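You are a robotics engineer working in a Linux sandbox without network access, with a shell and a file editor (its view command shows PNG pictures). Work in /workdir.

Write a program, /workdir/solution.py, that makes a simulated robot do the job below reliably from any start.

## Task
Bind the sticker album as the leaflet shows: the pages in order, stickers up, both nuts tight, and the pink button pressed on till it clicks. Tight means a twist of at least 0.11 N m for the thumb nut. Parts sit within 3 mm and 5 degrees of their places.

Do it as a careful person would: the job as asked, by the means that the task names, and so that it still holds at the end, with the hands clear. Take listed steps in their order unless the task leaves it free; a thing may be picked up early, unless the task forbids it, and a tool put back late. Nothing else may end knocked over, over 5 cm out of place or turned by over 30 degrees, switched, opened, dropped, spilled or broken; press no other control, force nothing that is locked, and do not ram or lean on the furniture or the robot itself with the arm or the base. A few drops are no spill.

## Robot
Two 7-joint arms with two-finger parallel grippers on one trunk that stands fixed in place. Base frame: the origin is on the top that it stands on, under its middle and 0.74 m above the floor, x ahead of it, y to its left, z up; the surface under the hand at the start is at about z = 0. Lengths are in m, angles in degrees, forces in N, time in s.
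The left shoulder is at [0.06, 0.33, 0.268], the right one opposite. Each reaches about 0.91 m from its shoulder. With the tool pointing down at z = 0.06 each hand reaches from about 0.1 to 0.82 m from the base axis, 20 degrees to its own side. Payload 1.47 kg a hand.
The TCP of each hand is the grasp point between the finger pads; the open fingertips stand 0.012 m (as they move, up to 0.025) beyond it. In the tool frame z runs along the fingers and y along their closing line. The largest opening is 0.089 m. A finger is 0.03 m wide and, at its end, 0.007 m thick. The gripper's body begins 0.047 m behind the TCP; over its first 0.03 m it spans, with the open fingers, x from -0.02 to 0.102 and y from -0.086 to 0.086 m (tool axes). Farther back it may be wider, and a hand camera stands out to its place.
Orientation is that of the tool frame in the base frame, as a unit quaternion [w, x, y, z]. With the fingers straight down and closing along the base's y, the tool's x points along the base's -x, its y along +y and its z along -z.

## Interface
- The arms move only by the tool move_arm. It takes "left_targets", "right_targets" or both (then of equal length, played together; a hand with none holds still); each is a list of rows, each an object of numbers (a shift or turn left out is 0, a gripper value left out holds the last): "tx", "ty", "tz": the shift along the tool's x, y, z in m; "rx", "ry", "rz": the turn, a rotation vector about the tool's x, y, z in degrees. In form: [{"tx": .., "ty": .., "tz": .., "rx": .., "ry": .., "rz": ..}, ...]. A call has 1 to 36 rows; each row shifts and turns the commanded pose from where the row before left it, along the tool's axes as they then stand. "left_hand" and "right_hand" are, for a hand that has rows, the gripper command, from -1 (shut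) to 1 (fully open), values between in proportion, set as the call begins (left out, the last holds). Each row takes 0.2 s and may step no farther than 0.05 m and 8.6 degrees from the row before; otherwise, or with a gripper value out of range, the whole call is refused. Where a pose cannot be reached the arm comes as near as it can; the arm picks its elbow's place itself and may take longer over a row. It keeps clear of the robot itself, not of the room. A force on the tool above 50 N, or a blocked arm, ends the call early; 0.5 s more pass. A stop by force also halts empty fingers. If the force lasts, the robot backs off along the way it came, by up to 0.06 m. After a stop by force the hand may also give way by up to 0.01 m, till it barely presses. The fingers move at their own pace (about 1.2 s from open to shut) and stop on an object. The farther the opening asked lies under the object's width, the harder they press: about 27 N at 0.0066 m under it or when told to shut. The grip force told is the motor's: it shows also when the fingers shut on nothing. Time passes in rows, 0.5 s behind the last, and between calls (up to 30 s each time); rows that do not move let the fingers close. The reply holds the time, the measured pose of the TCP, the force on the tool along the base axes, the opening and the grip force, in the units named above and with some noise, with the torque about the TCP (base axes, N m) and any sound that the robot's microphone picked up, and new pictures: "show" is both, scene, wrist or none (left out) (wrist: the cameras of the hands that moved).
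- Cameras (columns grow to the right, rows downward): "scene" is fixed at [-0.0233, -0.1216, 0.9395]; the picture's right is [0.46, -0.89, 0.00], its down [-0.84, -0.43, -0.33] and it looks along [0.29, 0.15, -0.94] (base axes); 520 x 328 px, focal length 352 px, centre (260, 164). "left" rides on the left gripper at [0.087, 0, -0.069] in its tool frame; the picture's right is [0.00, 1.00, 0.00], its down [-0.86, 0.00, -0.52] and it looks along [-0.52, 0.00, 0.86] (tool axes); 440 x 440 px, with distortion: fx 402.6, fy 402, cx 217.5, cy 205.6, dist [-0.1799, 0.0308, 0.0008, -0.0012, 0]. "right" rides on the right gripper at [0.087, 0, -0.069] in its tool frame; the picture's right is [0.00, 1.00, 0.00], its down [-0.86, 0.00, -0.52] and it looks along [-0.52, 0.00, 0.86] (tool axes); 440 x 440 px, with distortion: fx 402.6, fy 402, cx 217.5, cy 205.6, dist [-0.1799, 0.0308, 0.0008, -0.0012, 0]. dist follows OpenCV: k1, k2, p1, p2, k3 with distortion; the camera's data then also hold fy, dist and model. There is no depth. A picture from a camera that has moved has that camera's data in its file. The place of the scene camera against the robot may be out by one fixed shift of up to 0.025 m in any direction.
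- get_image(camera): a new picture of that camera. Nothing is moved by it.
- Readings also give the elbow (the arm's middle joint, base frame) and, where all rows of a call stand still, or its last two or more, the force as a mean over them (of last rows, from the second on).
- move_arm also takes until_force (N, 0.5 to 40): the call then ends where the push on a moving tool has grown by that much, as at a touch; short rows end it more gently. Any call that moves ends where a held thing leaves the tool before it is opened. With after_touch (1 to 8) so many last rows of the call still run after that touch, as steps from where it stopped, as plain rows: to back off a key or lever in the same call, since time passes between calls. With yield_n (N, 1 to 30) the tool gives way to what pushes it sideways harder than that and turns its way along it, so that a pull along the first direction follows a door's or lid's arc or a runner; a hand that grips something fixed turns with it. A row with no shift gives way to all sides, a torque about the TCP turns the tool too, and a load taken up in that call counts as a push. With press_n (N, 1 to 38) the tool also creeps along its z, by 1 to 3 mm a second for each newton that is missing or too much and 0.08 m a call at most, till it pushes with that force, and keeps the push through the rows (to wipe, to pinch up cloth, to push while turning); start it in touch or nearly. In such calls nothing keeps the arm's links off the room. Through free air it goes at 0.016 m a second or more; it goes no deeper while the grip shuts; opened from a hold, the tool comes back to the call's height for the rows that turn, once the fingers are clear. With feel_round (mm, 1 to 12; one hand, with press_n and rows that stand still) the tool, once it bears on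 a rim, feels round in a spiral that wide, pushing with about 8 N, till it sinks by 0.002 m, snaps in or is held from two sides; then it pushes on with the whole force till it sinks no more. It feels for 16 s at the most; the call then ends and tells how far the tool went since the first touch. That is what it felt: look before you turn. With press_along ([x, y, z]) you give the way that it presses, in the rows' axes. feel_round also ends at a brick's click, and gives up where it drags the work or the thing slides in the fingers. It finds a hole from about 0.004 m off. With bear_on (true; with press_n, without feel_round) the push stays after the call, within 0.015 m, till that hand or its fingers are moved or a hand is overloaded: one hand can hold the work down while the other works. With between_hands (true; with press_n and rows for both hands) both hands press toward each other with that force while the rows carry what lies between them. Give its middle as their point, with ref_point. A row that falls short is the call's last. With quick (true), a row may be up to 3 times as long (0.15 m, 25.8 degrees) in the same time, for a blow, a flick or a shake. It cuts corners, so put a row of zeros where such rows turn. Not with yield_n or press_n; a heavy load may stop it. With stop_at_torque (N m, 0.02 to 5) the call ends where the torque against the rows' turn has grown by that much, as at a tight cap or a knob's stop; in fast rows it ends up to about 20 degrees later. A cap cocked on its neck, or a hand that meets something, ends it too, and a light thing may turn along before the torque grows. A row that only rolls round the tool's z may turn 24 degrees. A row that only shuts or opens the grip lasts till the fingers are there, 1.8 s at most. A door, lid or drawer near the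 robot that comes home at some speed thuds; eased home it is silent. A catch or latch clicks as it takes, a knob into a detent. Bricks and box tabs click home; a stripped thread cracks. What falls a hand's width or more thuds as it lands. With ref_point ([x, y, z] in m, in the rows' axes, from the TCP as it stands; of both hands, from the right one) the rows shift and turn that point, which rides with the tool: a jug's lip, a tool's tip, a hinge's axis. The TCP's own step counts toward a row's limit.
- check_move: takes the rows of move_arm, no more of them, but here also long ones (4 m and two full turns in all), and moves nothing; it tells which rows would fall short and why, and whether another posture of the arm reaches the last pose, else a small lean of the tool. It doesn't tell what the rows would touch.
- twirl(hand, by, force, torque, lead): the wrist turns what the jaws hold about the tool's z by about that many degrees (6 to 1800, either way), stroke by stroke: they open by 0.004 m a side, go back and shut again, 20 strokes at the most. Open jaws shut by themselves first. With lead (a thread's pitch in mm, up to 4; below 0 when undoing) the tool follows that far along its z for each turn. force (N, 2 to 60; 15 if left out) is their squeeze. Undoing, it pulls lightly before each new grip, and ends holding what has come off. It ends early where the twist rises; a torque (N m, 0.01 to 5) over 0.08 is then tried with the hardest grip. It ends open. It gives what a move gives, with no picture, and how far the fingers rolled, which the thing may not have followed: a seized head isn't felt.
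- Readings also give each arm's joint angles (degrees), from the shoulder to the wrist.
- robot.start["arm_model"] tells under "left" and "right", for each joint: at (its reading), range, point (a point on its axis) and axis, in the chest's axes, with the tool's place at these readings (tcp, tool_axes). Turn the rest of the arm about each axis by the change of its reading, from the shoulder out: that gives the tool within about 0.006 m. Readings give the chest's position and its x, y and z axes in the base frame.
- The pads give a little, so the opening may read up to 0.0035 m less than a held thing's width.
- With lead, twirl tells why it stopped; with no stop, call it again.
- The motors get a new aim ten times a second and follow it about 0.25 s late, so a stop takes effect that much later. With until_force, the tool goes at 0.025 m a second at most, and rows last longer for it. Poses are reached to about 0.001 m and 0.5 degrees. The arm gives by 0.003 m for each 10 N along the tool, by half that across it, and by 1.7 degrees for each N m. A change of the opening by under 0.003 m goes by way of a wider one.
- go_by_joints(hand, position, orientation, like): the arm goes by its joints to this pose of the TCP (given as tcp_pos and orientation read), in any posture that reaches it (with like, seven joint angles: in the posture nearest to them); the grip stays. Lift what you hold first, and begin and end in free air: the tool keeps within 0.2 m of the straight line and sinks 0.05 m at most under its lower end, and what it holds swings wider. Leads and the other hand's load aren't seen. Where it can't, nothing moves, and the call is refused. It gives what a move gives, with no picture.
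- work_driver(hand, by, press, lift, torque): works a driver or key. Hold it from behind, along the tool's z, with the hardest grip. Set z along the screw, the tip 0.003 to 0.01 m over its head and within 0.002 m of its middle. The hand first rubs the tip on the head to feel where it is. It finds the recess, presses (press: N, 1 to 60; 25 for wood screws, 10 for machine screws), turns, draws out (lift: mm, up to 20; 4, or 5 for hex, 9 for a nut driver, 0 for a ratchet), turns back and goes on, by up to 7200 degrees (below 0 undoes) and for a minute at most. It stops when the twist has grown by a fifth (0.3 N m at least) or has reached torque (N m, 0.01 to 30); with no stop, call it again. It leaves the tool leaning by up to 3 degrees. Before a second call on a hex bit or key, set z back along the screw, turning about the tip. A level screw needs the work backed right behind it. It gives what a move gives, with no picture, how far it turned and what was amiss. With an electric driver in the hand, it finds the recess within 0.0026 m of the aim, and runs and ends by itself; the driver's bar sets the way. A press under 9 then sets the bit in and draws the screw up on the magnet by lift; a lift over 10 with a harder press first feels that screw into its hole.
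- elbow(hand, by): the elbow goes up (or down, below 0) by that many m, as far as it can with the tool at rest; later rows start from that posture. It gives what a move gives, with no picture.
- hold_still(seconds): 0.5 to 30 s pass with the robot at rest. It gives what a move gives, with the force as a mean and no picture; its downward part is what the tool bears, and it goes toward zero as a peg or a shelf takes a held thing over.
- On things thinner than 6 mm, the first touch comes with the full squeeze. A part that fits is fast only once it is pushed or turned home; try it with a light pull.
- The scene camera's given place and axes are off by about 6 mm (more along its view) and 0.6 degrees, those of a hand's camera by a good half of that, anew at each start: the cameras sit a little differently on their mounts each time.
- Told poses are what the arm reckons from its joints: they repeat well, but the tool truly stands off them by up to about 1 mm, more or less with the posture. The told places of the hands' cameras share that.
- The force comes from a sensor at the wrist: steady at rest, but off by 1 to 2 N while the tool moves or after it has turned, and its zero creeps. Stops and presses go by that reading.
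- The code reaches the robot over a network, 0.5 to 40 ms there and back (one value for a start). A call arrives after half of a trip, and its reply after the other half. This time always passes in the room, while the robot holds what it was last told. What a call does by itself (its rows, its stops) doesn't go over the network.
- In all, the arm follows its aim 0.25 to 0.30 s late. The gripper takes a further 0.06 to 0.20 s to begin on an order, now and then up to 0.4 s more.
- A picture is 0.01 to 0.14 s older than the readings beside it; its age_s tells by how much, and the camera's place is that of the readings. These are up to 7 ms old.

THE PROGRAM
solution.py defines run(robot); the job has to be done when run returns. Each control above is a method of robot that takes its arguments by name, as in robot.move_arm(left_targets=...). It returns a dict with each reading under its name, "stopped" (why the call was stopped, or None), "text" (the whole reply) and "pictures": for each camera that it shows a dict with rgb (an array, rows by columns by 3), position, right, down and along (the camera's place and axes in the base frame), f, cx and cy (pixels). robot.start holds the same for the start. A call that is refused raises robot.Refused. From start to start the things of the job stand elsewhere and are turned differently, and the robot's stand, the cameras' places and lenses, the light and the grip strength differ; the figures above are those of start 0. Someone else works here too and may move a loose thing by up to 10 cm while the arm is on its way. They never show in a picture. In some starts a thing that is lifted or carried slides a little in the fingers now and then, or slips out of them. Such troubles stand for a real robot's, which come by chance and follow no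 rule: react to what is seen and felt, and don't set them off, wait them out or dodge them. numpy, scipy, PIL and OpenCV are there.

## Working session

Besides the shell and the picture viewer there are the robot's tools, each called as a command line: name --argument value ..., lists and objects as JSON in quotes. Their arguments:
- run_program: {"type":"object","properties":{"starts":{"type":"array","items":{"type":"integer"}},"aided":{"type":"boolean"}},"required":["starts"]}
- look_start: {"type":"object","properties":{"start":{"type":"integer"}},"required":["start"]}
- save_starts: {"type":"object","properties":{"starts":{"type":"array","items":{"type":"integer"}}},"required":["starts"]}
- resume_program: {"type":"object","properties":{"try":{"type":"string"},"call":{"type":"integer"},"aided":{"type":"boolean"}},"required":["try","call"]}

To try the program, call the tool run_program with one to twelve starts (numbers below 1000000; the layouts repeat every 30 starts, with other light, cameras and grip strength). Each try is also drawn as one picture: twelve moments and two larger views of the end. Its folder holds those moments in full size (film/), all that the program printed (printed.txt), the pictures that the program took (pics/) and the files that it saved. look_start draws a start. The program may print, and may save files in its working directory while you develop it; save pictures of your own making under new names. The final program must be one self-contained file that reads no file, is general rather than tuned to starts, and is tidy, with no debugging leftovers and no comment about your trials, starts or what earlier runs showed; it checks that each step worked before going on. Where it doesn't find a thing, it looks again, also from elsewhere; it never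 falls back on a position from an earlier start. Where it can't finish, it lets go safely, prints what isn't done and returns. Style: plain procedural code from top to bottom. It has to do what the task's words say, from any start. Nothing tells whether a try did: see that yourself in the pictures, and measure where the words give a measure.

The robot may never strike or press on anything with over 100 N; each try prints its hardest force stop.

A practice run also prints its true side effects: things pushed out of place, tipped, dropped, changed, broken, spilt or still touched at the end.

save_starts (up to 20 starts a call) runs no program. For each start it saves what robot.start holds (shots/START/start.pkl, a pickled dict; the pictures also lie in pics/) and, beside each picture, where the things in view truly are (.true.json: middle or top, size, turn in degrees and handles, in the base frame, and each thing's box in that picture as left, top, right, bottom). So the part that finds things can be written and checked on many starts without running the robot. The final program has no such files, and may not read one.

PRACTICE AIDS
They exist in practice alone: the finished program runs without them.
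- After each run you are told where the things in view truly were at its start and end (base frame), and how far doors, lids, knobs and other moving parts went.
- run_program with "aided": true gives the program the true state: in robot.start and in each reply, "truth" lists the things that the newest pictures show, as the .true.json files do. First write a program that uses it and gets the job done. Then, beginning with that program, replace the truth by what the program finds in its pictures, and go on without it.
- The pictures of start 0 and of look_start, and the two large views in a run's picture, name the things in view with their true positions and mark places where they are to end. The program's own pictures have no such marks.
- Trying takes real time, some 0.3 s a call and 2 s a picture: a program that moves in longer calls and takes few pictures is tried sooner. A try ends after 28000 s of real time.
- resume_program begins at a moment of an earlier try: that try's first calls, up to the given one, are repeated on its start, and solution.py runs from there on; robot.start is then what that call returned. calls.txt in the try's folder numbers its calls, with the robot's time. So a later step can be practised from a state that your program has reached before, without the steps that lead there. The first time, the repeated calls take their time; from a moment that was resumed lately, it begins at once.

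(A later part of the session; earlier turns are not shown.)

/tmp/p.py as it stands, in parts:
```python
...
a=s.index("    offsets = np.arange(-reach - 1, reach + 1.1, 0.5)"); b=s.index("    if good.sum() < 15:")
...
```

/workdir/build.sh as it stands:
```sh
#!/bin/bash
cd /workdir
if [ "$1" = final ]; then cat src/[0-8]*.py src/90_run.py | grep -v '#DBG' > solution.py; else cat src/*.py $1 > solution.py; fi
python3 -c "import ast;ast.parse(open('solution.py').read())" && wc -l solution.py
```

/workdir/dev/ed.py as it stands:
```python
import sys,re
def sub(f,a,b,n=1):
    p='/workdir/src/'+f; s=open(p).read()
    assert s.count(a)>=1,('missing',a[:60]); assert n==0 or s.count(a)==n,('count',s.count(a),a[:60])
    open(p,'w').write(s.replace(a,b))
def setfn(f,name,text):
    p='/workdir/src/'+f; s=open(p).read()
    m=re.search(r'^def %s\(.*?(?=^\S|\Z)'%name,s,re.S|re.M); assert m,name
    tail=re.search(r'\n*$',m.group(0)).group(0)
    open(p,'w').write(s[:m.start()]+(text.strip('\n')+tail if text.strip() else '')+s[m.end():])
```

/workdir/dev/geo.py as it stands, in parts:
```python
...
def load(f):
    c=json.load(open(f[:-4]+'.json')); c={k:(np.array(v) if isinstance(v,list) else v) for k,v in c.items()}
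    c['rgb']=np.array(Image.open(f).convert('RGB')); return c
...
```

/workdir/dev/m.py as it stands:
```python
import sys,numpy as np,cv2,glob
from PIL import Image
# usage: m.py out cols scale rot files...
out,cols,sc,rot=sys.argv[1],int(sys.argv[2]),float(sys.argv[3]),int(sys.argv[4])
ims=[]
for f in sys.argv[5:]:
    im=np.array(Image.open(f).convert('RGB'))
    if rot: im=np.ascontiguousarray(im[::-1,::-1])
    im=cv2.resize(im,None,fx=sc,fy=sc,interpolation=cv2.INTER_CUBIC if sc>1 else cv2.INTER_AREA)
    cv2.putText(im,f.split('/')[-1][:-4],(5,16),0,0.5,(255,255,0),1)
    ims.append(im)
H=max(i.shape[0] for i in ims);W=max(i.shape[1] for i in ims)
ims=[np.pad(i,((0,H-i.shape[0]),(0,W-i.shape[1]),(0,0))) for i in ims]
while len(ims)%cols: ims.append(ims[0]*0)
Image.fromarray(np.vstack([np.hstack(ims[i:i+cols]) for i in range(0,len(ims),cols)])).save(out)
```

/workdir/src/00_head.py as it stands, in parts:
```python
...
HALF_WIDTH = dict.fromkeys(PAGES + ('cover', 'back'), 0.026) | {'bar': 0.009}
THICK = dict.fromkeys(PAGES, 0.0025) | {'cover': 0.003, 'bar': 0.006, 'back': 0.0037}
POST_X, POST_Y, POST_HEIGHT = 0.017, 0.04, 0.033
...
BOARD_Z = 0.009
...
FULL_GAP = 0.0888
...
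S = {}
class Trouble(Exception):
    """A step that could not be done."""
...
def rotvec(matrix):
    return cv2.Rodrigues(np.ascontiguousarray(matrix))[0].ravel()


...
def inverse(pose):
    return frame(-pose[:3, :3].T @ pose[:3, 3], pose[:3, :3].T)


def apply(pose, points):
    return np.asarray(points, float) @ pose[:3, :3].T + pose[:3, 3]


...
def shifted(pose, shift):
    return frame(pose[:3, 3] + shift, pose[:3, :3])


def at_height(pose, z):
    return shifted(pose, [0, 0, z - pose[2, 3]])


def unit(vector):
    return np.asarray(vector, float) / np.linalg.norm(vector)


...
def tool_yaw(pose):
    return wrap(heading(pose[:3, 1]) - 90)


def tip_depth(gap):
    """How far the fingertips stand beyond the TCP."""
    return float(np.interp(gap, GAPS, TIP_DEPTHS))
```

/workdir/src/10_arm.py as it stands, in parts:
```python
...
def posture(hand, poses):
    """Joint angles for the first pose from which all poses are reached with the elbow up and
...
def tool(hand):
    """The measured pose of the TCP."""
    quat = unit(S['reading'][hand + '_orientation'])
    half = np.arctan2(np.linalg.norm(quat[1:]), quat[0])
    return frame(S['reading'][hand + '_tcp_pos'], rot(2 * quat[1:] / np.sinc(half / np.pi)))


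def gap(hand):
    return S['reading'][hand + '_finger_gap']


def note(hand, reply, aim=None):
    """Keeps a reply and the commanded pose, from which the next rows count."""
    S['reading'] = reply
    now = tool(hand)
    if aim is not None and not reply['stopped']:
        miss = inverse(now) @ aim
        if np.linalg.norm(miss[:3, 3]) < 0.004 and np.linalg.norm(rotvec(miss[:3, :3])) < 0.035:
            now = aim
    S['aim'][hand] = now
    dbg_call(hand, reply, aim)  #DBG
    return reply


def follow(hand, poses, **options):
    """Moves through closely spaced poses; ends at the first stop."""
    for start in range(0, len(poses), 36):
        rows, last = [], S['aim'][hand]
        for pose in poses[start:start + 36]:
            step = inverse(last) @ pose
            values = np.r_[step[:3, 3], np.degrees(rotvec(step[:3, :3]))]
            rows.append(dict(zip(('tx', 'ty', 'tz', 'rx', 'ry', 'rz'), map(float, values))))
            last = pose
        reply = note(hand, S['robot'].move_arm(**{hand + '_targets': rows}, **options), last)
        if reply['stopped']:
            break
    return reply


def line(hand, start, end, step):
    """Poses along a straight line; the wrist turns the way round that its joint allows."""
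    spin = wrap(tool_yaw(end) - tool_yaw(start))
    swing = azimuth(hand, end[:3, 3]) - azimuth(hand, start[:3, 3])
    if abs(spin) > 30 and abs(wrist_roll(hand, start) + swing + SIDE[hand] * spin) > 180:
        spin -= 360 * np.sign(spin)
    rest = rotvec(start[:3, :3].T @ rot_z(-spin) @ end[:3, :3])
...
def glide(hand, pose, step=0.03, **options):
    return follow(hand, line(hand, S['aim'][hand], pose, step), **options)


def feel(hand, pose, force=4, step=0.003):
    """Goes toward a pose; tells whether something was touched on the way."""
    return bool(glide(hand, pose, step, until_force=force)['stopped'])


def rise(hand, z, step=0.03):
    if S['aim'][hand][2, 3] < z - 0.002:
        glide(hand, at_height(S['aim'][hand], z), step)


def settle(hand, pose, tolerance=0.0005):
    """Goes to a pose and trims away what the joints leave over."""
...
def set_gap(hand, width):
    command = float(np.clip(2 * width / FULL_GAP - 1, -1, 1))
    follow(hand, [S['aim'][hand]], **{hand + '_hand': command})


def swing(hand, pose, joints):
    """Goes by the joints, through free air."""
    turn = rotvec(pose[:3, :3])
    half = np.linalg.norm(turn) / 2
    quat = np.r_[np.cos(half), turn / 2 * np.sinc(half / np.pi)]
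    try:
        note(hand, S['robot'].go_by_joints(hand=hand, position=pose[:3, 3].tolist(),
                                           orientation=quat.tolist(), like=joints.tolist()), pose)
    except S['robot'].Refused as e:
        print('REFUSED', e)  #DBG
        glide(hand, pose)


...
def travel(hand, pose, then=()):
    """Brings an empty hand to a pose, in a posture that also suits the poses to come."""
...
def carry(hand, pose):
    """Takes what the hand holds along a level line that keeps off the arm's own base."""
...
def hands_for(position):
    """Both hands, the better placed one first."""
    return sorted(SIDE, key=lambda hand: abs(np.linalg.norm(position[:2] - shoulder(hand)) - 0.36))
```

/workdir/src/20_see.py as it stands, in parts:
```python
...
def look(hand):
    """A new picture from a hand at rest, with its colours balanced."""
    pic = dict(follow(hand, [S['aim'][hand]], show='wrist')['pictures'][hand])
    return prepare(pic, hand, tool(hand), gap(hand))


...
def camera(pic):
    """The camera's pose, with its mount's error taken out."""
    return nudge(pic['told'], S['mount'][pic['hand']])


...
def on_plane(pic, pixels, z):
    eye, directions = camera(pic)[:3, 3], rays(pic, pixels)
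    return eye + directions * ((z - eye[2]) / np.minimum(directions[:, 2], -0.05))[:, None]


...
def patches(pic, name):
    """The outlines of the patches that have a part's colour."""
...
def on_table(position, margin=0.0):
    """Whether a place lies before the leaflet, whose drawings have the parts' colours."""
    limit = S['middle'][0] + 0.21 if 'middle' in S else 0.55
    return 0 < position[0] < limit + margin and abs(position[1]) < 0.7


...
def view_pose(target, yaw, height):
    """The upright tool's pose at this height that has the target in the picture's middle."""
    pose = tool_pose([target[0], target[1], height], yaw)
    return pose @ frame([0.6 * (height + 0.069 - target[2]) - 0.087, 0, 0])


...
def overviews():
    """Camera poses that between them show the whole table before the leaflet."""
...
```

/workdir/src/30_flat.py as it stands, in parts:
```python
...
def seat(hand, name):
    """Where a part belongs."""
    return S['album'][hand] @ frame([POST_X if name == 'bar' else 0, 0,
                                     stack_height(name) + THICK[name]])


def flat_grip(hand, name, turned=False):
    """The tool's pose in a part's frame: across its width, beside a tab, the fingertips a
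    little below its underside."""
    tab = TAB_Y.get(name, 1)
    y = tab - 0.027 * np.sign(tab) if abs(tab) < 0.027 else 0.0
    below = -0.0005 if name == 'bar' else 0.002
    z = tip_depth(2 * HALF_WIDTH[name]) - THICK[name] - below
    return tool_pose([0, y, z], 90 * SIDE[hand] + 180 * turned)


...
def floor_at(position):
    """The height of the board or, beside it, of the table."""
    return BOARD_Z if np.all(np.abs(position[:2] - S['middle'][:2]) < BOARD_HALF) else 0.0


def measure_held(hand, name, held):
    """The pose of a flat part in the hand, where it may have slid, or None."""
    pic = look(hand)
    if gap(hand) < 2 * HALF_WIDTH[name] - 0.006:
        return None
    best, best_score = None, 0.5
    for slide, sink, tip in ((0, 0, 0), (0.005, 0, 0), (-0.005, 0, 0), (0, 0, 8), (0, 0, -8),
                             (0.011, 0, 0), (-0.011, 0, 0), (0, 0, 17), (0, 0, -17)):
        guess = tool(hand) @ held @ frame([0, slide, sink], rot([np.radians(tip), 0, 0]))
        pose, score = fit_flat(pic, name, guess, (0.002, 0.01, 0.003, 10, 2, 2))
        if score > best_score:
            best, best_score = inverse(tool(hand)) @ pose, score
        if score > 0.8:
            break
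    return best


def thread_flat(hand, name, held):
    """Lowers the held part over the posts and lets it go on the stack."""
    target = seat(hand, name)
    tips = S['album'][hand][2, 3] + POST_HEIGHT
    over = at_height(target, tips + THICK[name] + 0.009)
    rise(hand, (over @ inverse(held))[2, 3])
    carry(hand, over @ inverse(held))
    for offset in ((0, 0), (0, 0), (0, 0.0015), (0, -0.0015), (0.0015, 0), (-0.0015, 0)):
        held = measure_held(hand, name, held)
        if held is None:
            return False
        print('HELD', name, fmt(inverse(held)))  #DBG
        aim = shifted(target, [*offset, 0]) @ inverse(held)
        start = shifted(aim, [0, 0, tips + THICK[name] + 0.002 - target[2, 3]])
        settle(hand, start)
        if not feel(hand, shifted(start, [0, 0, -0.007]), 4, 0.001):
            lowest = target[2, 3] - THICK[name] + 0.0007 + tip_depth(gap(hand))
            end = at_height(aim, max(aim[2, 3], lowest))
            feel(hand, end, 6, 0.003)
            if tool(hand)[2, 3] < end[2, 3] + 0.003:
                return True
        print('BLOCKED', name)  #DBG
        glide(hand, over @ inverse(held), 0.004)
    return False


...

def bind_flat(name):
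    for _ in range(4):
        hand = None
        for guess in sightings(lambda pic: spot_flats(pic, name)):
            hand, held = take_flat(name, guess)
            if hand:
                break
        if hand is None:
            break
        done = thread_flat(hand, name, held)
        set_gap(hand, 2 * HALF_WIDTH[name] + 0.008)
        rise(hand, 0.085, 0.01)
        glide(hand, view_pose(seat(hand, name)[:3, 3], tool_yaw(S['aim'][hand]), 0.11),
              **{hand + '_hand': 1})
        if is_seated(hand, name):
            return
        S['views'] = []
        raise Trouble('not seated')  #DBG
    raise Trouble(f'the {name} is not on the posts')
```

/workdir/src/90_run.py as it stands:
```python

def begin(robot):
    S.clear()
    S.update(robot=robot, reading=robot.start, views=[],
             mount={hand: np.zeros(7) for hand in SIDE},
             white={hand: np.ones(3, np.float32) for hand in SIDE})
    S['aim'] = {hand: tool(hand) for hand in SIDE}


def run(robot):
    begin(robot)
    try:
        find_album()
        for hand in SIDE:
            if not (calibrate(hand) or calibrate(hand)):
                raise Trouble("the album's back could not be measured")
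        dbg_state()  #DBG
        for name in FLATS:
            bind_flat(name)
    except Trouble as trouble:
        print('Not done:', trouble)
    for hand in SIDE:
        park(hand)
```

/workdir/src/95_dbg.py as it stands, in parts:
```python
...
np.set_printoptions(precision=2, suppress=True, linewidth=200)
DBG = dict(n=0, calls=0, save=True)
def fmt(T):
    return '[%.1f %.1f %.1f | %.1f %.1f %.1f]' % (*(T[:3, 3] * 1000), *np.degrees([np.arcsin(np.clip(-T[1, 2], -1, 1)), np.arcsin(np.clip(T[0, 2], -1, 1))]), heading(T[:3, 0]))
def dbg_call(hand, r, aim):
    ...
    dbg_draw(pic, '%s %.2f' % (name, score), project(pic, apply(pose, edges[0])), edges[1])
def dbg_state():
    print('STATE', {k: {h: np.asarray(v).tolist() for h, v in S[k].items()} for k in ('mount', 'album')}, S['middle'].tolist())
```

View /workdir/out/a.png

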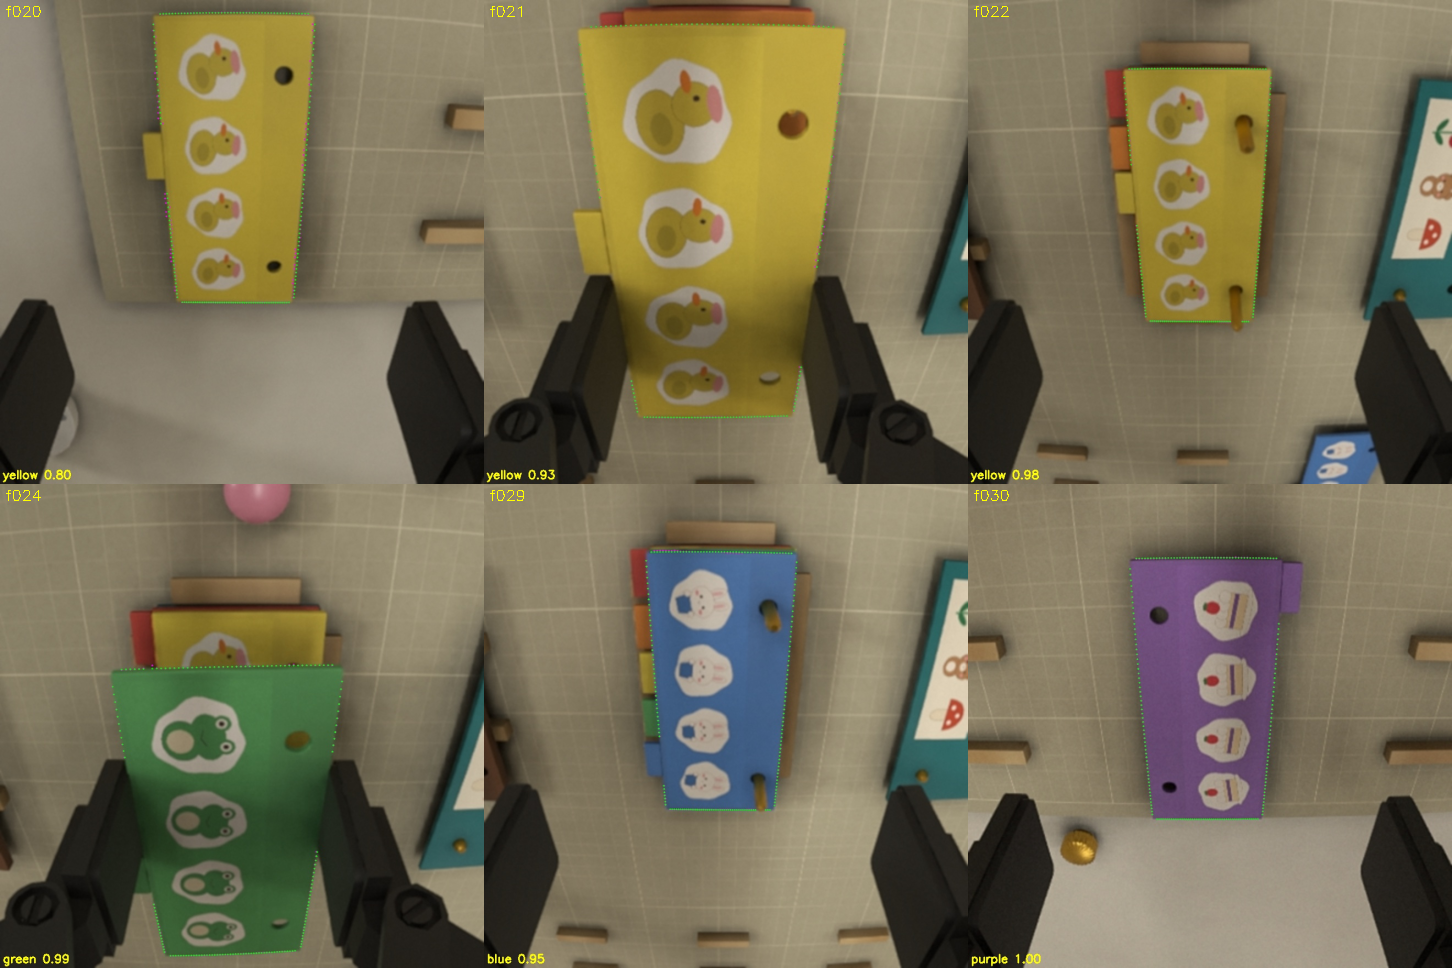

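```bash
cd /workdir && cat > /tmp/e.py <<'EOF'
exec(open('/workdir/dev/ed.py').read())
setfn('10_arm.py','note','''
def note(hand, reply, aim=None):
    """Keeps a reply and the commanded pose, from which the next rows count."""
    S['reading'] = reply
    now = tool(hand)
    if aim is not None:
        miss = inverse(now) @ aim
        if np.linalg.norm(miss[:3, 3]) < 0.004 and np.linalg.norm(rotvec(miss[:3, :3])) < 0.035:
            now = aim
    S['aim'][hand] = now
    dbg_call(hand, reply, aim)  #DBG
    return reply
''')
setfn('10_arm.py','follow','''
def follow(hand, poses, **options):
    """Moves through closely spaced poses; ends at the first stop."""
    for start in range(0, len(poses), 36):
        path = [S['aim'][hand]] + poses[start:start + 36]
        rows = []
        for last, pose in zip(path, path[1:]):
            step = inverse(last) @ pose
            values = np.r_[step[:3, 3], np.degrees(rotvec(step[:3, :3]))]
            rows.append(dict(zip(('tx', 'ty', 'tz', 'rx', 'ry', 'rz'), map(float, values))))
        reply = S['robot'].move_arm(**{hand + '_targets': rows}, **options)
        aim = path[-1]
        if "on the row's line" in reply['text']:
            way = unit(aim[:3, 3] - path[0][:3, 3] + 1e-9)
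            aim = shifted(aim, way * (way @ (reply[hand + '_tcp_pos'] - aim[:3, 3])))
        elif reply['stopped'] or 'press_n' in options:
            aim = None
        if note(hand, reply, aim)['stopped']:
            break
    return reply
''')
sub('10_arm.py','''    except S['robot'].Refused as e:
        print('REFUSED', e)  #DBG
''','''    except S['robot'].Refused:
        print('REFUSED', sys.exc_info()[1])  #DBG
''')
sub('10_arm.py','''def note(''','''def holds(hand):
    """Whether the fingers press on something."""
    return S['reading'][hand + '_gripper_force'] > 8 and gap(hand) > 0.006


def note(''')
sub('30_flat.py',"below = -0.0005 if name == 'bar' else 0.002","below = 0.002 if name == 'bar' else 0.0055")
sub('30_flat.py','''    """The tool's pose in a part's frame: across its width, beside a tab, the fingertips a
    little below its underside."""''','''    """The tool's pose in a part's frame: across its width, beside a tab, the fingertips
    well below its underside."""''')
setfn('30_flat.py','thread_flat','''
def thread_flat(hand, name, held):
    """Lowers the held part over the posts, till the fingertips are just above the stack."""
    target = seat(hand, name)
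    tips = S['album'][hand][2, 3] + POST_HEIGHT
    over = at_height(target, tips + THICK[name] + 0.01)
    rise(hand, (over @ inverse(held))[2, 3])
    if holds(hand):
        carry(hand, over @ inverse(held))
    for offset in ((0, 0), (0, 0), (0, 0.0012), (0, -0.0012), (0.0012, 0), (-0.0012, 0)):
        held = measure_held(hand, name, held) if holds(hand) else None
        if held is None:
            return False
        print('HELD', name, fmt(inverse(held)))  #DBG
        aim = shifted(target, [*offset, 0]) @ inverse(held)
        start = shifted(aim, [0, 0, tips + THICK[name] + 0.001 - target[2, 3]])
        settle(hand, start)
        if not feel(hand, shifted(start, [0, 0, -0.007]), 7, 0.001):
            lowest = target[2, 3] - THICK[name] + 0.001 + tip_depth(gap(hand))
            feel(hand, at_height(aim, max(aim[2, 3], lowest)), 7, 0.003)
            return True
        print('BLOCKED', name)  #DBG
        glide(hand, over @ inverse(held), 0.004)
    return False
''')
sub('30_flat.py','''    if gap(hand) < 2 * HALF_WIDTH[name] - 0.006:
        return None
    best,''','''    best,''')
sub('30_flat.py',"        raise Trouble('not seated')  #DBG\n","        print('NOT SEATED', name)  #DBG\n")
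sub('30_flat.py',"        done = thread_flat","        thread_flat")
sub('90_run.py',"            bind_flat(name)\n","            bind_flat(name)\n        dbg_state()  #DBG\n        explore()  #DBG\n")
s=open('/workdir/src/95_dbg.py').read()
s=s.replace("DBG = dict(","""import builtins, os
def print(*a, **k):
    if not DBG['save'] or str(a[0]).startswith(('Not done', 'Done', '!')): builtins.print(*a, **k)
    if DBG['save']:
        with open('log.txt', 'a') as f: builtins.print(*a, file=f)
DBG = dict(""")
s=s[:s.index('def dbg_state')]+'''def dbg_state():
    print('STATE at call', DBG['calls'])
    pickle.dump({k: v for k, v in S.items() if k not in ('robot', 'views', 'reading')}, open('state.pkl', 'wb'))
def explore():
    pass
'''
open('/workdir/src/95_dbg.py','w').write(s)
EOF
python3 /tmp/e.py; python3 dev/lay.py; cat dev/lay.py; python3 -c "
import pickle;d=pickle.load(open('shots/0/start.pkl','rb'));print(d['arm_model']['left']['range'],d['arm_model']['right']['range'])"
```

```text
0 [0.322 0.061] page(0,-225,18) page(99,225,18) page(-100,-225,18) page(-101,225,18) page(100,-225,18) page(-1,225,18) cover(110,0,21) bar(-115,0,20) nut(60,117,16) nut(74,320,7) button(6,95,15) back(0,0,27) leaflet(286,-29,133,y-88) L [0.3521, 0.1715, 0.3331] R [0.361, -0.1521, 0.3324]
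1 [0.372 0.011] page(0,-225,18) page(99,225,18) page(-100,-225,18) page(-101,225,18) page(100,-225,18) page(-1,225,18) cover(110,0,21) bar(-115,0,20) nut(39,102,16) button(-234,-43,6) back(0,0,27) leaflet(284,11,133,y-92) L [0.3885, 0.0459, 0.3211] R [0.3995, -0.2333, 0.3165]
2 [ 0.372 -0.089] page(0,-225,18) page(99,225,18) page(-100,-225,18) page(-101,225,18) page(100,-225,18) page(-1,225,18) cover(110,0,21) bar(-115,0,20) nut(-176,321,7) nut(146,-133,16) leaflet(285,-55,133,y-92) back(0,0,27) L [0.4996, 0.0017, 0.2851] R [0.3802, -0.4834, 0.3528]
3 [0.322 0.011] nut(135,-93,16) nut(5,-110,16) button(-204,-37,6) leaflet(297,18,133,y-92) L [0.3883, 0.049, 0.3134] R [0.3652, -0.2839, 0.3155]
4 [0.372 0.061] nut(-45,-96,16) nut(-148,30,16) button(-5,-124,15) L [0.4505, 0.105, 0.2464] R [0.3956, -0.2406, 0.3434]
5 [0.372 0.111] nut(-143,-129,16) button(-174,-249,6) leaflet(286,13,133,y-93) L [0.374, 0.1144, 0.3095] R [0.409, -0.2165, 0.3211]
6 [0.322 0.061] nut(-174,166,7) nut(85,-100,16) button(168,-97,10,t40) leaflet(300,-10,133,y-92) twine(340,-510,35,y90) L [0.3769, 0.1056, 0.3011] R [0.4167, -0.2022, 0.2902]
7 [0.372 0.111] nut(150,-97,16) nut(58,337,7) button(-255,-106,6) leaflet(294,-35,133,y-88) twine(340,-511,35,y90) L [0.4393, 0.143, 0.2509] R [0.4139, -0.207, 0.2638]
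8 [0.372 0.111] nut(193,163,7,t180) nut(56,98,16) button(-24,-115,15) leaflet(303,19,133,y-89) twine(340,-510,35,y90) L [0.4188, 0.1961, 0.2955] R [0.4305, -0.1704, 0.2801]
9 [0.372 0.111] nut(-197,83,7) nut(-75,38,16) button(196,-4,9,t90) leaflet(306,-19,133,y-89) twine(340,-510,35,y90) L [0.3923, 0.2458, 0.3532] R [0.441, -0.1403, 0.2495]
10 [0.322 0.011] nut(50,-87,16) nut(-178,-150,7) button(40,107,15) leaflet(292,5,133,y-86) L [0.3878, 0.0539, 0.3417] R [0.3894, -0.2505, 0.3318]
11 [0.372 0.061] nut(-144,98,16) nut(-2,-138,16) button(-71,-71,15) leaflet(290,-28,133,y-94) L [0.3714, 0.1239, 0.3381] R [0.3546, -0.1668, 0.3435]
12 [0.372 0.061] nut(-236,-117,7) nut(131,88,16) button(126,124,15) leaflet(293,11,133,y-91) L [0.4307, 0.1706, 0.2913] R [0.4209, -0.1929, 0.2712]
13 [0.322 0.061] nut(30,-133,16) nut(-2,133,16) button(124,132,15) leaflet(298,21,133,y-89) twine(340,-511,35,y90) L [0.3806, 0.0899, 0.318] R [0.4181, -0.1973, 0.265]
14 [0.372 0.111] nut(127,-99,16) nut(-161,301,9,t63) button(49,97,15) leaflet(297,-11,133,y-88) twine(340,-510,35,y90) L [0.399, 0.2342, 0.3408] R [0.4275, -0.1777, 0.2654]
15 [0.322 0.061] nut(-232,162,7) nut(-149,141,16) button(36,-374,6) leaflet(287,7,133,y-89) L [0.3879, 0.0546, 0.281] R [0.3689, -0.2796, 0.351]
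16 [0.372 0.111] nut(102,-111,16) nut(145,96,16) button(59,-30,15) leaflet(289,-58,133,y-88) twine(340,-510,35,y90) L [0.3669, 0.1367, 0.3298] R [0.4388, -0.1476, 0.2867]
17 [0.322 0.011] nut(-245,107,7) nut(157,266,16) button(-213,-55,6) L [0.3899, 0.0371, 0.3355] R [0.3741, -0.2716, 0.3459]
18 [0.322 0.111] nut(47,-98,16) button(57,6,15) leaflet(299,-101,133,y-91) twine(340,-510,35,y90) L [0.407, 0.2206, 0.2857] R [0.4176, -0.1992, 0.2658]
19 [0.322 0.061] nut(-204,37,7) button(-6,-91,15) leaflet(287,-30,133,y-94) L [0.4467, 0.1208, 0.2692] R [0.3388, -0.1968, 0.3495]
20 [0.372 0.111] nut(-153,81,16) nut(-211,-22,7) button(-168,-10,10,t42) twine(340,-511,35,y90) L [0.3564, 0.1617, 0.3298] R [0.4467, -0.1206, 0.2554]
21 [0.372 0.061] nut(-105,-124,16) nut(-52,52,16) button(-46,108,15) leaflet(297,56,133,y-89) twine(340,-510,35,y90) L [0.4536, 0.0951, 0.2637] R [0.4249, -0.2688, 0.2715]
22 [0.372 0.011] nut(-223,-150,7) nut(6,-98,16) button(120,-126,15) leaflet(290,63,133,y-87) twine(340,-510,35,y90) L [0.4626, -0.0047, 0.3054] R [0.4178, -0.3324, 0.2575]
23 [0.372 0.061] nut(-29,-125,16) nut(-144,329,7) button(-192,-226,9,t90) leaflet(282,46,133,y-88) L [0.3898, 0.0326, 0.3024] R [0.3918, -0.246, 0.2884]
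24 [0.372 0.111] nut(85,-105,16) nut(48,137,16) button(-2,-357,6) leaflet(302,16,133,y-89) twine(340,-511,35,y90) L [0.3746, 0.1135, 0.3024] R [0.4052, -0.2246, 0.3035]
25 [0.372 0.061] nut(181,105,10,t151) nut(-87,133,16) button(-174,99,6) L [0.4412, 0.1394, 0.2725] R [0.4274, -0.1776, 0.284]
26 [0.372 0.111] nut(128,-121,16) nut(-71,29,16) button(-70,-54,15) leaflet(291,84,133,y-89) twine(340,-510,35,y90) L [0.4443, 0.1291, 0.2919] R [0.4313, -0.1681, 0.273]
27 [ 0.322 -0.039] nut(45,-94,16) nut(107,-134,16) button(168,-270,10,t43) leaflet(278,15,133,y-89) twine(340,-511,35,y90) L [0.4616, -0.0319, 0.2912] R [0.4427, -0.4632, 0.2968]
28 [0.322 0.061] nut(13,-85,16) nut(-141,-114,16) button(24,139,15) leaflet(288,-9,133,y-92) twine(340,-511,35,y90) L [0.3583, 0.1583, 0.3361] R [0.4107, -0.2133, 0.2688]
29 [0.372 0.011] nut(-185,122,7,t180) nut(-140,-108,16) button(63,-347,6) leaflet(297,12,133,y-91) L [0.5604, 0.0242, 0.2591] R [0.3739, -0.272, 0.3095]
import pickle,numpy as np,json
for s in range(30):
    T={}
    for c in ['scene','left','right']:
        for x in json.load(open(f'shots/{s}/pics/000_{c}.true.json'))['things']:
            T[(x['name'],tuple(x['centre']))]=x
    t=list(T.values())
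    b=[x for x in t if 'board' in x['name']][0]
    o=np.array(b['centre'])
    d=pickle.load(open(f'shots/{s}/start.pkl','rb'))
    print(s,o[:2],' '.join(f"{x['name'].split()[-1]}({1000*(x['centre'][0]-o[0]):.0f},{1000*(x['centre'][1]-o[1]):.0f},{x['centre'][2]*1000:.0f}{',t%d'%x['tilt'] if x['tilt'] else ''}{',y%d'%x['yaw'] if x['yaw']!=-90 and x['size'][0]>0.05 else ''})" for x in t if 'board' not in x['name'] and ('nut' in x['name'] or 'button' in x['name'] or x['yaw']!=-90 or s<3)), 'L',d['left_tcp_pos'],'R',d['right_tcp_pos'])
[[-175.0, 175.0], [-116.0, 118.0], [-175.0, 175.0], [-3.0, 181.0], [-175.0, 175.0], [-95.0, 178.0], [-175.0, 175.0]] [[-175.0, 175.0], [-116.0, 118.0], [-175.0, 175.0], [-3.0, 181.0], [-175.0, 175.0], [-95.0, 178.0], [-175.0, 175.0]]
```

```bash
cd /workdir && cat > src/40_small.py <<'EOF'

# ---------------------------------------------------------------- seeing nuts and button

def spot_rounds(pic, name):
    """Rough places of the loose things in a picture that look like a nut or the button."""
    found = []
    for contour in patches(pic, name):
        (u, v), radius = cv2.minEnclosingCircle(contour)
        place = on_plane(pic, [[u, v]], BOARD_Z + 0.007)[0]
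        place = on_plane(pic, [[u, v]], floor_at(place) + 0.007)[0]
        depth = apply(inverse(camera(pic)), place)[2]
        size = 2 * radius * depth / pic['f']
        fill = cv2.contourArea(cv2.convexHull(contour)) / (np.pi * radius ** 2)
        local = np.abs(apply(inverse(S['album'][pic['hand']]), place)[:2])
        if (0.015 < size < 0.031 and fill > 0.5 and on_table(place, 0.01)
                and np.any(local > (0.036, 0.07))):
            found.append(place)
    return found
EOF
cat > dev/x1.py <<'EOF'
def explore():
    S['views'] = []
    got = {'nut': [], 'button': []}
    for hand, pose in overviews():
        set_gap(hand, FULL_GAP); travel(hand, pose); pic = look(hand)
        for name in got:
            for p in spot_rounds(pic, name):
                print('SPOT', pic['n'], name, (p * 1000).round(0))
                if all(np.linalg.norm(p - q) > 0.025 for q in got[name]): got[name].append(p)
    for name in got:
        for p in got[name][:3]:
            for hand in hands_for(p):
                poses = [q for q in (view_pose(p, y, 0.09) for y in (0, 60, -60, 120, -120, 180)) if posture(hand, [at_height(q, 0.15), q]) is not None and q[0, 3] > 0.15 and (q[0,3] < S['middle'][0] + 0.1 or abs(tool_yaw(q)) < 70)]
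                if len(poses) >= 2: break
            for q in poses[:3]:
                travel(hand, q); pic = look(hand); print('CLOSE', pic['n'], name, (p * 1000).round(0), hand, round(tool_yaw(q)))
EOF
./build.sh dev/x1.py
```

```text
921 solution.py
```

run_program --starts '[6,8,9,14]' --aided true

```text
start 6: the program ran to its end; ended at 357 s after 264 calls; force stops 0; side effects: none; picture: runs/010_start6/film.png
truly, at the start (base frame, m): sticker page middle [0.322, -0.164, 0.018], turned -90.0 degrees; sticker page middle [0.421, 0.286, 0.018], turned -90.0 degrees; sticker page middle [0.222, -0.164, 0.018], turned -90.0 degrees; sticker page middle [0.221, 0.286, 0.018], turned -90.0 degrees; sticker page middle [0.422, -0.164, 0.018], turned -90.0 degrees; sticker page middle [0.321, 0.286, 0.018], turned -90.0 degrees; album cover middle [0.432, 0.061, 0.021], turned -90.0 degrees; spine bar middle [0.207, 0.061, 0.02], turned -90.0 degrees; thumb nut middle [0.148, 0.227, 0.007], turned -140.0 degrees; thumb nut middle [0.407, -0.039, 0.016], turned 12.0 degrees; press button middle [0.49, -0.036, 0.01], turned -16.0 degrees; album back middle [0.322, 0.061, 0.027], turned -90.0 degrees; cream project board middle [0.322, 0.061, 0.009], turned -90.0 degrees; sticker album leaflet middle [0.622, 0.051, 0.133], turned -92.0 degrees; ball of twine middle [0.662, -0.449, 0.035], turned 90.0 degrees
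truly, at the end (base frame, m): sticker page middle [0.318, 0.062, 0.014], turned -90.0 degrees; sticker page middle [0.319, 0.062, 0.017], turned -90.0 degrees; sticker page middle [0.318, 0.062, 0.019], turned -90.0 degrees; sticker page middle [0.318, 0.062, 0.021], turned -90.0 degrees; sticker page middle [0.319, 0.062, 0.024], turned -90.0 degrees; sticker page middle [0.319, 0.062, 0.026], turned -90.0 degrees; album cover middle [0.322, 0.061, 0.031], turned -90.0 degrees; spine bar middle [0.332, 0.069, 0.04], turned -90.0 degrees; thumb nut middle [0.148, 0.227, 0.007], turned -140.0 degrees; thumb nut middle [0.407, -0.039, 0.016], turned 12.0 degrees; press button middle [0.49, -0.036, 0.01], turned -17.0 degrees; ball of twine middle [0.662, -0.449, 0.035], turned 90.0 degrees
Not done: the bar is not on the posts

start 8: the program ran to its end; ended at 392 s after 275 calls; force stops 0; side effects: none; picture: runs/010_start8/film.png
truly, at the start (base frame, m): sticker page middle [0.372, -0.114, 0.018], turned -90.0 degrees; sticker page middle [0.471, 0.336, 0.018], turned -90.0 degrees; sticker page middle [0.272, -0.114, 0.018], turned -90.0 degrees; sticker page middle [0.271, 0.336, 0.018], turned -90.0 degrees; sticker page middle [0.472, -0.114, 0.018], turned -90.0 degrees; sticker page middle [0.371, 0.336, 0.018], turned -90.0 degrees; album cover middle [0.482, 0.111, 0.021], turned -90.0 degrees; spine bar middle [0.257, 0.111, 0.02], turned -90.0 degrees; thumb nut middle [0.565, 0.274, 0.007], turned -110.0 degrees; thumb nut middle [0.428, 0.209, 0.016], turned 153.0 degrees; press button middle [0.348, -0.004, 0.015], turned -122.0 degrees; album back middle [0.372, 0.111, 0.027], turned -90.0 degrees; cream project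 board middle [0.372, 0.111, 0.009], turned -90.0 degrees; sticker album leaflet middle [0.675, 0.13, 0.133], turned -89.0 degrees; ball of twine middle [0.712, -0.399, 0.035], turned 90.0 degrees
truly, at the end (base frame, m): sticker page middle [0.369, 0.111, 0.014], turned -90.0 degrees; sticker page middle [0.368, 0.111, 0.017], turned -90.0 degrees; sticker page middle [0.369, 0.111, 0.019], turned -90.0 degrees; sticker page middle [0.368, 0.111, 0.021], turned -90.0 degrees; sticker page middle [0.369, 0.111, 0.024], turned -90.0 degrees; sticker page middle [0.368, 0.111, 0.026], turned -90.0 degrees; album cover middle [0.372, 0.111, 0.031], turned -90.0 degrees; spine bar middle [0.39, 0.111, 0.034], turned -90.0 degrees; thumb nut middle [0.565, 0.274, 0.007], turned -110.0 degrees; thumb nut middle [0.428, 0.209, 0.016], turned 153.0 degrees; press button middle [0.348, -0.004, 0.015], turned -122.0 degrees; ball of twine middle [0.712, -0.399, 0.035], turned 90.0 degrees

start 9: the program ran to its end; ended at 447 s after 318 calls; force stops 0; side effects: none; picture: runs/010_start9/film.png
truly, at the start (base frame, m): sticker page middle [0.372, -0.114, 0.018], turned -90.0 degrees; sticker page middle [0.471, 0.336, 0.018], turned -90.0 degrees; sticker page middle [0.272, -0.114, 0.018], turned -90.0 degrees; sticker page middle [0.271, 0.336, 0.018], turned -90.0 degrees; sticker page middle [0.472, -0.114, 0.018], turned -90.0 degrees; sticker page middle [0.371, 0.336, 0.018], turned -90.0 degrees; album cover middle [0.482, 0.111, 0.021], turned -90.0 degrees; spine bar middle [0.257, 0.111, 0.02], turned -90.0 degrees; thumb nut middle [0.175, 0.194, 0.007], turned -67.0 degrees; thumb nut middle [0.297, 0.149, 0.016], turned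 -161.0 degrees; press button middle [0.568, 0.107, 0.009], turned -90.0 degrees; album back middle [0.372, 0.111, 0.027], turned -90.0 degrees; cream project board middle [0.372, 0.111, 0.009], turned -90.0 degrees; sticker album leaflet middle [0.678, 0.092, 0.133], turned -89.0 degrees; ball of twine middle [0.712, -0.399, 0.035], turned 90.0 degrees
truly, at the end (base frame, m): sticker page middle [0.369, 0.111, 0.026], turned -90.0 degrees; album cover middle [0.372, 0.111, 0.031], turned -90.0 degrees; spine bar middle [0.372, 0.117, 0.034], turned -88.0 degrees; thumb nut middle [0.175, 0.194, 0.007], turned -67.0 degrees; thumb nut middle [0.297, 0.149, 0.016], turned -161.0 degrees; ball of twine middle [0.712, -0.399, 0.035], turned 90.0 degrees
Not done: the bar is not on the posts

start 14: the program ran to its end; ended at 224 s after 166 calls; force stops 0; side effects: none; picture: runs/010_start14/film.png
truly, at the start (base frame, m): sticker page middle [0.372, -0.114, 0.018], turned -90.0 degrees; sticker page middle [0.471, 0.336, 0.018], turned -90.0 degrees; sticker page middle [0.272, -0.114, 0.018], turned -90.0 degrees; sticker page middle [0.271, 0.336, 0.018], turned -90.0 degrees; sticker page middle [0.472, -0.114, 0.018], turned -90.0 degrees; sticker page middle [0.371, 0.336, 0.018], turned -90.0 degrees; album cover middle [0.482, 0.111, 0.021], turned -90.0 degrees; spine bar middle [0.257, 0.111, 0.02], turned -90.0 degrees; thumb nut middle [0.499, 0.012, 0.016], turned 33.0 degrees; thumb nut middle [0.211, 0.412, 0.009], turned -2.0 degrees; press button middle [0.421, 0.208, 0.015], turned 100.0 degrees; album back middle [0.372, 0.111, 0.027], turned -90.0 degrees; cream project board middle [0.372, 0.111, 0.009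], turned -90.0 degrees; sticker album leaflet middle [0.669, 0.1, 0.133], turned -88.0 degrees; ball of twine middle [0.712, -0.399, 0.035], turned 90.0 degrees
truly, at the end (base frame, m): sticker page middle [0.369, 0.11, 0.014], turned -90.0 degrees; sticker page middle [0.407, 0.187, 0.02], turned -68.0 degrees; sticker page middle [0.368, 0.11, 0.018], turned -90.0 degrees; sticker page middle [0.271, 0.336, 0.018], turned -90.0 degrees; sticker page middle [0.472, -0.114, 0.018], turned -90.0 degrees; sticker page middle [0.371, 0.336, 0.018], turned -90.0 degrees; album cover middle [0.482, 0.111, 0.021], turned -90.0 degrees; spine bar middle [0.257, 0.111, 0.02], turned -90.0 degrees; thumb nut middle [0.499, 0.012, 0.016], turned 33.0 degrees; thumb nut middle [0.211, 0.412, 0.009], turned -3.0 degrees; ball of twine middle [0.712, -0.399, 0.035], turned 90.0 degrees
Not done: the yellow is not on the posts
```

```bash
cd /workdir && for s in 6 8 9 14; do echo "== $s"; grep -E '^(CAL|HELD|BLOCKED|SEAT|NOT|REFUSED|STATE)|left the tool' runs/010_start$s/log.txt | cut -c1-130; done
```

```text
== 6
CAL left [-0.33 -1.01  4.17] [ 0.16  0.02 -0.17] 0.001953704792977117 [321.5 62.2 12.7 | -0.0 0.0 -0.2] err 0.18
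CAL right [-0.63 -1.29 -1.74] [-0.4   0.31 -0.01] 0.00015962911407475629 [322.2 62.0 13.1 | -0.0 0.0 -0.0] err 0.23
STATE at call 35
HELD red [-0.4 0.8 14.5 | 0.1 1.5 90.1]
SEAT red [-0.3 -0.5 -1.8 | -0.8 0.1 -0.1] 0.8571428571428571
HELD orange [0.6 -0.3 14.6 | -0.2 -0.7 -89.8]
SEAT orange [0.5 0.0 -0.8 | 0.4 0.2 -0.5] 0.9800995024875622
HELD yellow [-0.2 -16.0 16.1 | -0.1 1.0 90.1]
BLOCKED yellow
HELD yellow [-0.5 -16.1 15.9 | -0.1 1.2 90.1]
SEAT yellow [0.1 -0.5 -0.6 | -0.2 0.6 -0.1] 0.9701492537313433
HELD green [-0.5 17.6 15.3 | 0.1 1.5 90.0]
SEAT green [0.2 0.3 -0.4 | -0.0 0.4 -0.4] 0.945273631840796
HELD blue [-0.2 1.1 14.0 | 0.0 0.9 89.9]
SEAT blue [0.7 0.1 -0.2 | -0.1 -0.2 -0.4] 0.9800995024875622
HELD purple [-0.2 -0.8 14.1 | -0.1 1.4 -89.7]
SEAT purple [0.5 0.2 -0.8 | 0.0 0.1 -0.3] 0.9852941176470589
HELD cover [-0.5 -0.3 13.8 | -0.3 0.9 -89.9]
SEAT cover [0.0 0.1 -0.9 | -0.2 0.0 0.0] 1.0
HELD bar [-0.7 7.4 11.3 | -2.6 0.5 -90.1]
SEAT bar [-2.2 -2.7 -0.1 | 0.5 0.0 0.4] 0.4246575342465753
NOT SEATED bar
== 8
CAL left [-1.71  1.43  3.04] [0.07 0.19 0.2 ] 0.0012308973384659388 [372.1 110.5 13.5 | -0.0 0.0 0.0] err 0.16
CAL right [ 4.54 -0.26  2.88] [-0.15  0.22 -0.15] 0.0017803220540201282 [372.4 110.7 12.7 | -0.0 0.0 0.2] err 0.14
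STATE at call 35
HELD red [0.1 0.4 14.6 | -0.2 -1.6 89.8]
SEAT red [0.1 1.0 0.9 | 0.5 -0.7 1.0] 0.6699507389162561
HELD orange [0.0 0.5 15.1 | 0.4 -0.6 -90.1]
SEAT orange [-0.5 0.4 -0.6 | 0.5 -0.3 0.1] 0.9800995024875622
HELD yellow [-0.6 -17.2 15.6 | -0.2 1.0 90.1]
SEAT yellow [0.4 0.0 -0.1 | -0.0 0.1 0.0] 0.9701492537313433
HELD green [0.1 17.1 14.8 | 0.4 -0.6 -90.0]
SEAT green [-0.1 0.9 -0.1 | 0.1 -0.1 0.1] 0.9800995024875622
HELD blue [0.3 -0.1 14.3 | -0.1 -1.7 89.9]
SEAT blue [0.3 0.0 -0.0 | -0.2 -0.5 0.5] 0.9751243781094527
HELD purple [0.3 0.0 13.8 | 0.0 -0.8 -89.8]
SEAT purple [-0.3 0.7 -0.2 | -0.0 -0.1 -0.1] 0.9950980392156863
HELD cover [-0.1 -0.0 13.4 | -0.0 0.8 -90.0]
SEAT cover [0.0 -0.1 -0.9 | 0.1 -0.2 -0.2] 0.9345794392523364
HELD bar [0.2 -0.1 19.0 | 0.1 0.1 -90.1]
SEAT bar [0.8 0.2 0.2 | -0.9 0.1 0.1] 0.9657534246575342
STATE at call 200
== 9
CAL left [-0.56 -0.24 -1.33] [-0.06  0.16  0.15] 0.0004533254451644234 [372.1 110.2 13.3 | -0.0 0.0 0.2] err 0.20
CAL right [-3.08 -0.71  4.29] [ 0.25 -0.19 -0.14] 6.207811257201163e-05 [371.9 110.8 13.0 | -0.0 0.0 -0.1] err 0.21
STATE at call 35
HELD red [0.2 -0.4 20.0 | -0.8 -0.1 90.0]
SEAT red [-0.4 -0.0 -0.4 | 0.1 -0.1 0.3] 0.8275862068965517
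HELD orange [0.5 -0.3 14.9 | 0.0 1.1 -90.1]
SEAT orange [0.3 0.9 -1.0 | 0.2 -0.4 0.2] 0.9751243781094527
  .88 135s r carry<thread_flat [335.9 7.4 72.5] y-90 s0 e None F [-0.2, -0.2, 0.3] g43.2/0 el-0.28 J4,7=135,-30 stopped in row 8 (
SEAT yellow [0.0 0.0 0.0 | -0.0 0.0 0.0] 0.0
NOT SEATED yellow
HELD yellow [1.4 -16.2 18.6 | -0.2 -3.5 90.9]
SEAT yellow [0.3 0.4 -0.7 | -0.2 -0.1 0.3] 0.9701492537313433
HELD green [0.5 16.2 14.7 | -0.0 0.8 -90.1]
SEAT green [0.0 -0.5 -0.8 | 0.1 -0.1 0.0] 0.9701492537313433
HELD blue [0.1 0.1 15.0 | 0.1 1.1 90.1]
SEAT blue [0.3 -0.2 -0.6 | 0.1 -0.2 -0.0] 0.9751243781094527
SEAT purple [0.0 0.0 0.0 | -0.0 0.0 -0.0] 0.0
NOT SEATED purple
HELD purple [0.4 -0.0 14.9 | -0.0 1.0 -90.0]
SEAT purple [-0.1 0.4 -1.2 | 0.5 -0.3 0.3] 0.9754901960784313
HELD cover [0.7 -0.1 13.8 | -0.1 0.5 -90.1]
SEAT cover [0.5 -0.4 -1.2 | -0.1 0.1 -0.3] 0.9766355140186916
HELD bar [-0.3 2.1 11.2 | -6.1 0.5 -90.7]
SEAT bar [0.0 0.0 0.0 | -0.0 0.0 -0.0] 0.0
NOT SEATED bar
== 14
CAL left [-0.07 -2.01  4.17] [0.22 0.09 0.18] 0.00103372873505827 [372.7 109.5 13.4 | -0.0 0.0 0.1] err 0.18
CAL right [0.01 2.58 3.39] [-0.1  -0.14  0.02] 0.002807937372795814 [372.4 109.6 12.1 | -0.0 0.0 0.0] err 0.14
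STATE at call 35
HELD red [0.1 0.1 14.1 | -0.1 -1.6 89.9]
SEAT red [0.5 -0.2 0.5 | 0.5 0.2 0.1] 0.8522167487684729
  .67 105s l carry<thread_flat [399.0 168.6 73.0] y90 s0 e None F [0.1, 0.2, 0.0] g42.4/0 el0.31 J4,7=148,-65 stopped in row 9 (le
SEAT orange [0.6 -0.2 -2.2 | -0.5 -0.1 0.1] 0.8009950248756219
HELD yellow [0.2 -15.3 16.9 | -0.0 -0.7 89.8]
SEAT yellow [0.1 -0.8 -1.5 | -0.2 -3.8 -0.1] 0.9601990049751243
NOT SEATED yellow
HELD yellow [0.5 -19.7 17.7 | -0.2 -3.9 -90.2]
SEAT yellow [-0.2 -0.5 -1.6 | 0.4 -4.1 0.1] 0.9203980099502488
NOT SEATED yellow
HELD yellow [-0.3 -18.3 12.6 | 6.4 0.2 -92.3]
SEAT yellow [1.0 -0.6 -1.3 | 0.2 -3.8 -0.6] 0.9601990049751243
NOT SEATED yellow
HELD yellow [0.5 -18.2 17.5 | -0.1 -4.1 -90.1]
SEAT yellow [-0.0 -0.6 -1.6 | 0.4 -3.9 0.3] 0.9651741293532339
NOT SEATED yellow
```

```bash
cd /workdir && grep -E 'FIT .* bar' runs/010_start{6,8,9}/log.txt; grep -E 'FIT .* (orange|yellow)' runs/010_start14/log.txt | head -5; grep -E 'FIT .* (yellow|purple)' runs/010_start9/log.txt
```

```text
runs/010_start6/log.txt:  FIT 34 bar [206.7 62.3 24.6 | -1.9 0.6 -0.3] 0.86 146
runs/010_start6/log.txt:  FIT 35 bar [339.9 60.7 65.7 | -4.5 0.8 0.0] 0.76 101
runs/010_start6/log.txt:  FIT 35 bar [339.8 62.5 65.2 | -5.0 0.4 0.1] 0.70 100
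runs/010_start6/log.txt:  FIT 35 bar [340.0 54.8 67.2 | -2.8 0.5 -0.2] 0.80 101
runs/010_start6/log.txt:  FIT 36 bar [336.2 59.4 36.6 | 0.5 0.0 0.2] 0.42 146
runs/010_start6/log.txt:  FIT 40 bar [347.3 72.9 11.7 | 1.8 0.9 -0.1] 0.38 146
runs/010_start6/log.txt:  FIT 47 bar [332.9 74.3 14.3 | 1.1 -3.5 -0.2] 0.59 146
runs/010_start8/log.txt:  FIT 33 bar [257.1 110.4 25.4 | -1.8 -0.1 0.1] 0.86 146
runs/010_start8/log.txt:  FIT 34 bar [390.0 107.4 68.5 | -5.9 0.3 0.8] 0.67 101
runs/010_start8/log.txt:  FIT 34 bar [389.9 109.1 68.0 | -6.4 -0.1 0.9] 0.60 101
runs/010_start8/log.txt:  FIT 34 bar [390.2 100.9 70.3 | -4.0 0.1 0.6] 0.60 105
runs/010_start8/log.txt:  FIT 34 bar [389.6 106.4 64.8 | -11.7 0.8 1.3] 0.57 99
runs/010_start8/log.txt:  FIT 34 bar [390.0 107.4 68.5 | -5.9 0.2 0.8] 0.68 101
runs/010_start8/log.txt:  FIT 34 bar [389.6 117.3 65.8 | -8.8 0.0 1.2] 0.65 101
runs/010_start8/log.txt:  FIT 34 bar [390.2 100.9 70.3 | -4.0 0.1 0.6] 0.59 105
runs/010_start8/log.txt:  FIT 34 bar [388.8 111.2 59.6 | 0.3 0.1 0.1] 0.80 100
runs/010_start8/log.txt:  FIT 34 bar [389.6 107.3 65.4 | -12.7 -0.1 1.6] 0.46 99
runs/010_start8/log.txt:  FIT 35 bar [389.9 110.7 37.6 | -0.9 0.1 0.2] 0.97 146
runs/010_start9/log.txt:  FIT 42 bar [256.7 109.9 25.0 | -1.8 -0.1 0.1] 0.90 146
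runs/010_start9/log.txt:  FIT 43 bar [389.7 106.6 68.7 | -6.0 0.4 0.7] 0.65 98
runs/010_start9/log.txt:  FIT 43 bar [389.6 108.3 68.0 | -6.3 0.3 0.8] 0.59 98
runs/010_start9/log.txt:  FIT 43 bar [389.3 99.4 70.0 | -3.2 0.4 1.4] 0.60 96
runs/010_start9/log.txt:  FIT 43 bar [389.5 105.6 64.9 | -11.6 0.7 0.9] 0.59 95
runs/010_start9/log.txt:  FIT 43 bar [389.5 106.6 68.5 | -5.9 0.6 1.0] 0.62 97
runs/010_start9/log.txt:  FIT 43 bar [389.4 117.9 65.5 | -9.2 0.1 1.0] 0.62 98
runs/010_start9/log.txt:  FIT 43 bar [389.3 99.4 70.0 | -3.2 0.4 1.4] 0.62 95
runs/010_start9/log.txt:  FIT 43 bar [389.5 103.7 65.2 | -10.8 -0.1 1.1] 0.47 95
runs/010_start9/log.txt:  FIT 43 bar [389.5 103.3 65.9 | -11.2 -0.1 1.1] 0.47 96
runs/010_start9/log.txt:  FIT 47 bar [372.2 107.3 35.4 | -5.9 -0.8 1.8] 0.74 146
runs/010_start9/log.txt:  FIT 56 bar [372.0 114.9 33.3 | -10.8 -1.8 1.7] 0.68 146
  FIT 15 orange [476.1 334.9 20.2 | -0.2 0.1 0.1] 0.98 201
  FIT 16 orange [373.2 109.3 16.2 | -0.5 -0.1 0.2] 0.80 201
  FIT 17 yellow [275.0 -113.4 21.1 | -0.4 0.9 -0.1] 0.84 152
  FIT 18 yellow [372.6 107.2 55.0 | -0.0 -0.7 0.0] 0.95 167
  FIT 19 yellow [372.5 108.8 18.1 | -0.2 -3.8 -0.0] 0.96 201
  FIT 18 yellow [274.7 -114.4 19.5 | 0.3 -0.4 -0.1] 1.00 201
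  FIT 22 yellow [291.5 -75.1 19.0 | -6.5 3.2 -0.7] 0.84 201
  FIT 23 yellow [370.9 111.0 57.3 | -0.0 -2.9 -0.9] 1.00 167
  FIT 24 yellow [372.2 111.1 19.8 | -0.2 -0.1 0.3] 0.97 201
  FIT 31 purple [375.2 336.1 19.7 | -0.2 -0.2 0.2] 1.00 204
  FIT 34 purple [374.1 335.9 19.5 | -0.1 -0.3 0.8] 1.00 204
  FIT 35 purple [371.5 110.6 58.0 | -0.0 1.0 0.6] 0.98 165
  FIT 36 purple [372.0 110.5 27.1 | 0.5 -0.3 0.5] 0.98 204
```

```bash
cd /workdir && python3 dev/m.py out/a.png 3 0.58 0 runs/010_start8/f033.jpg runs/010_start6/f035.jpg runs/010_start8/f035.jpg runs/010_start14/f016.jpg runs/010_start9/f022.jpg runs/010_start9/f056.jpg
```

```text
(no output)
```

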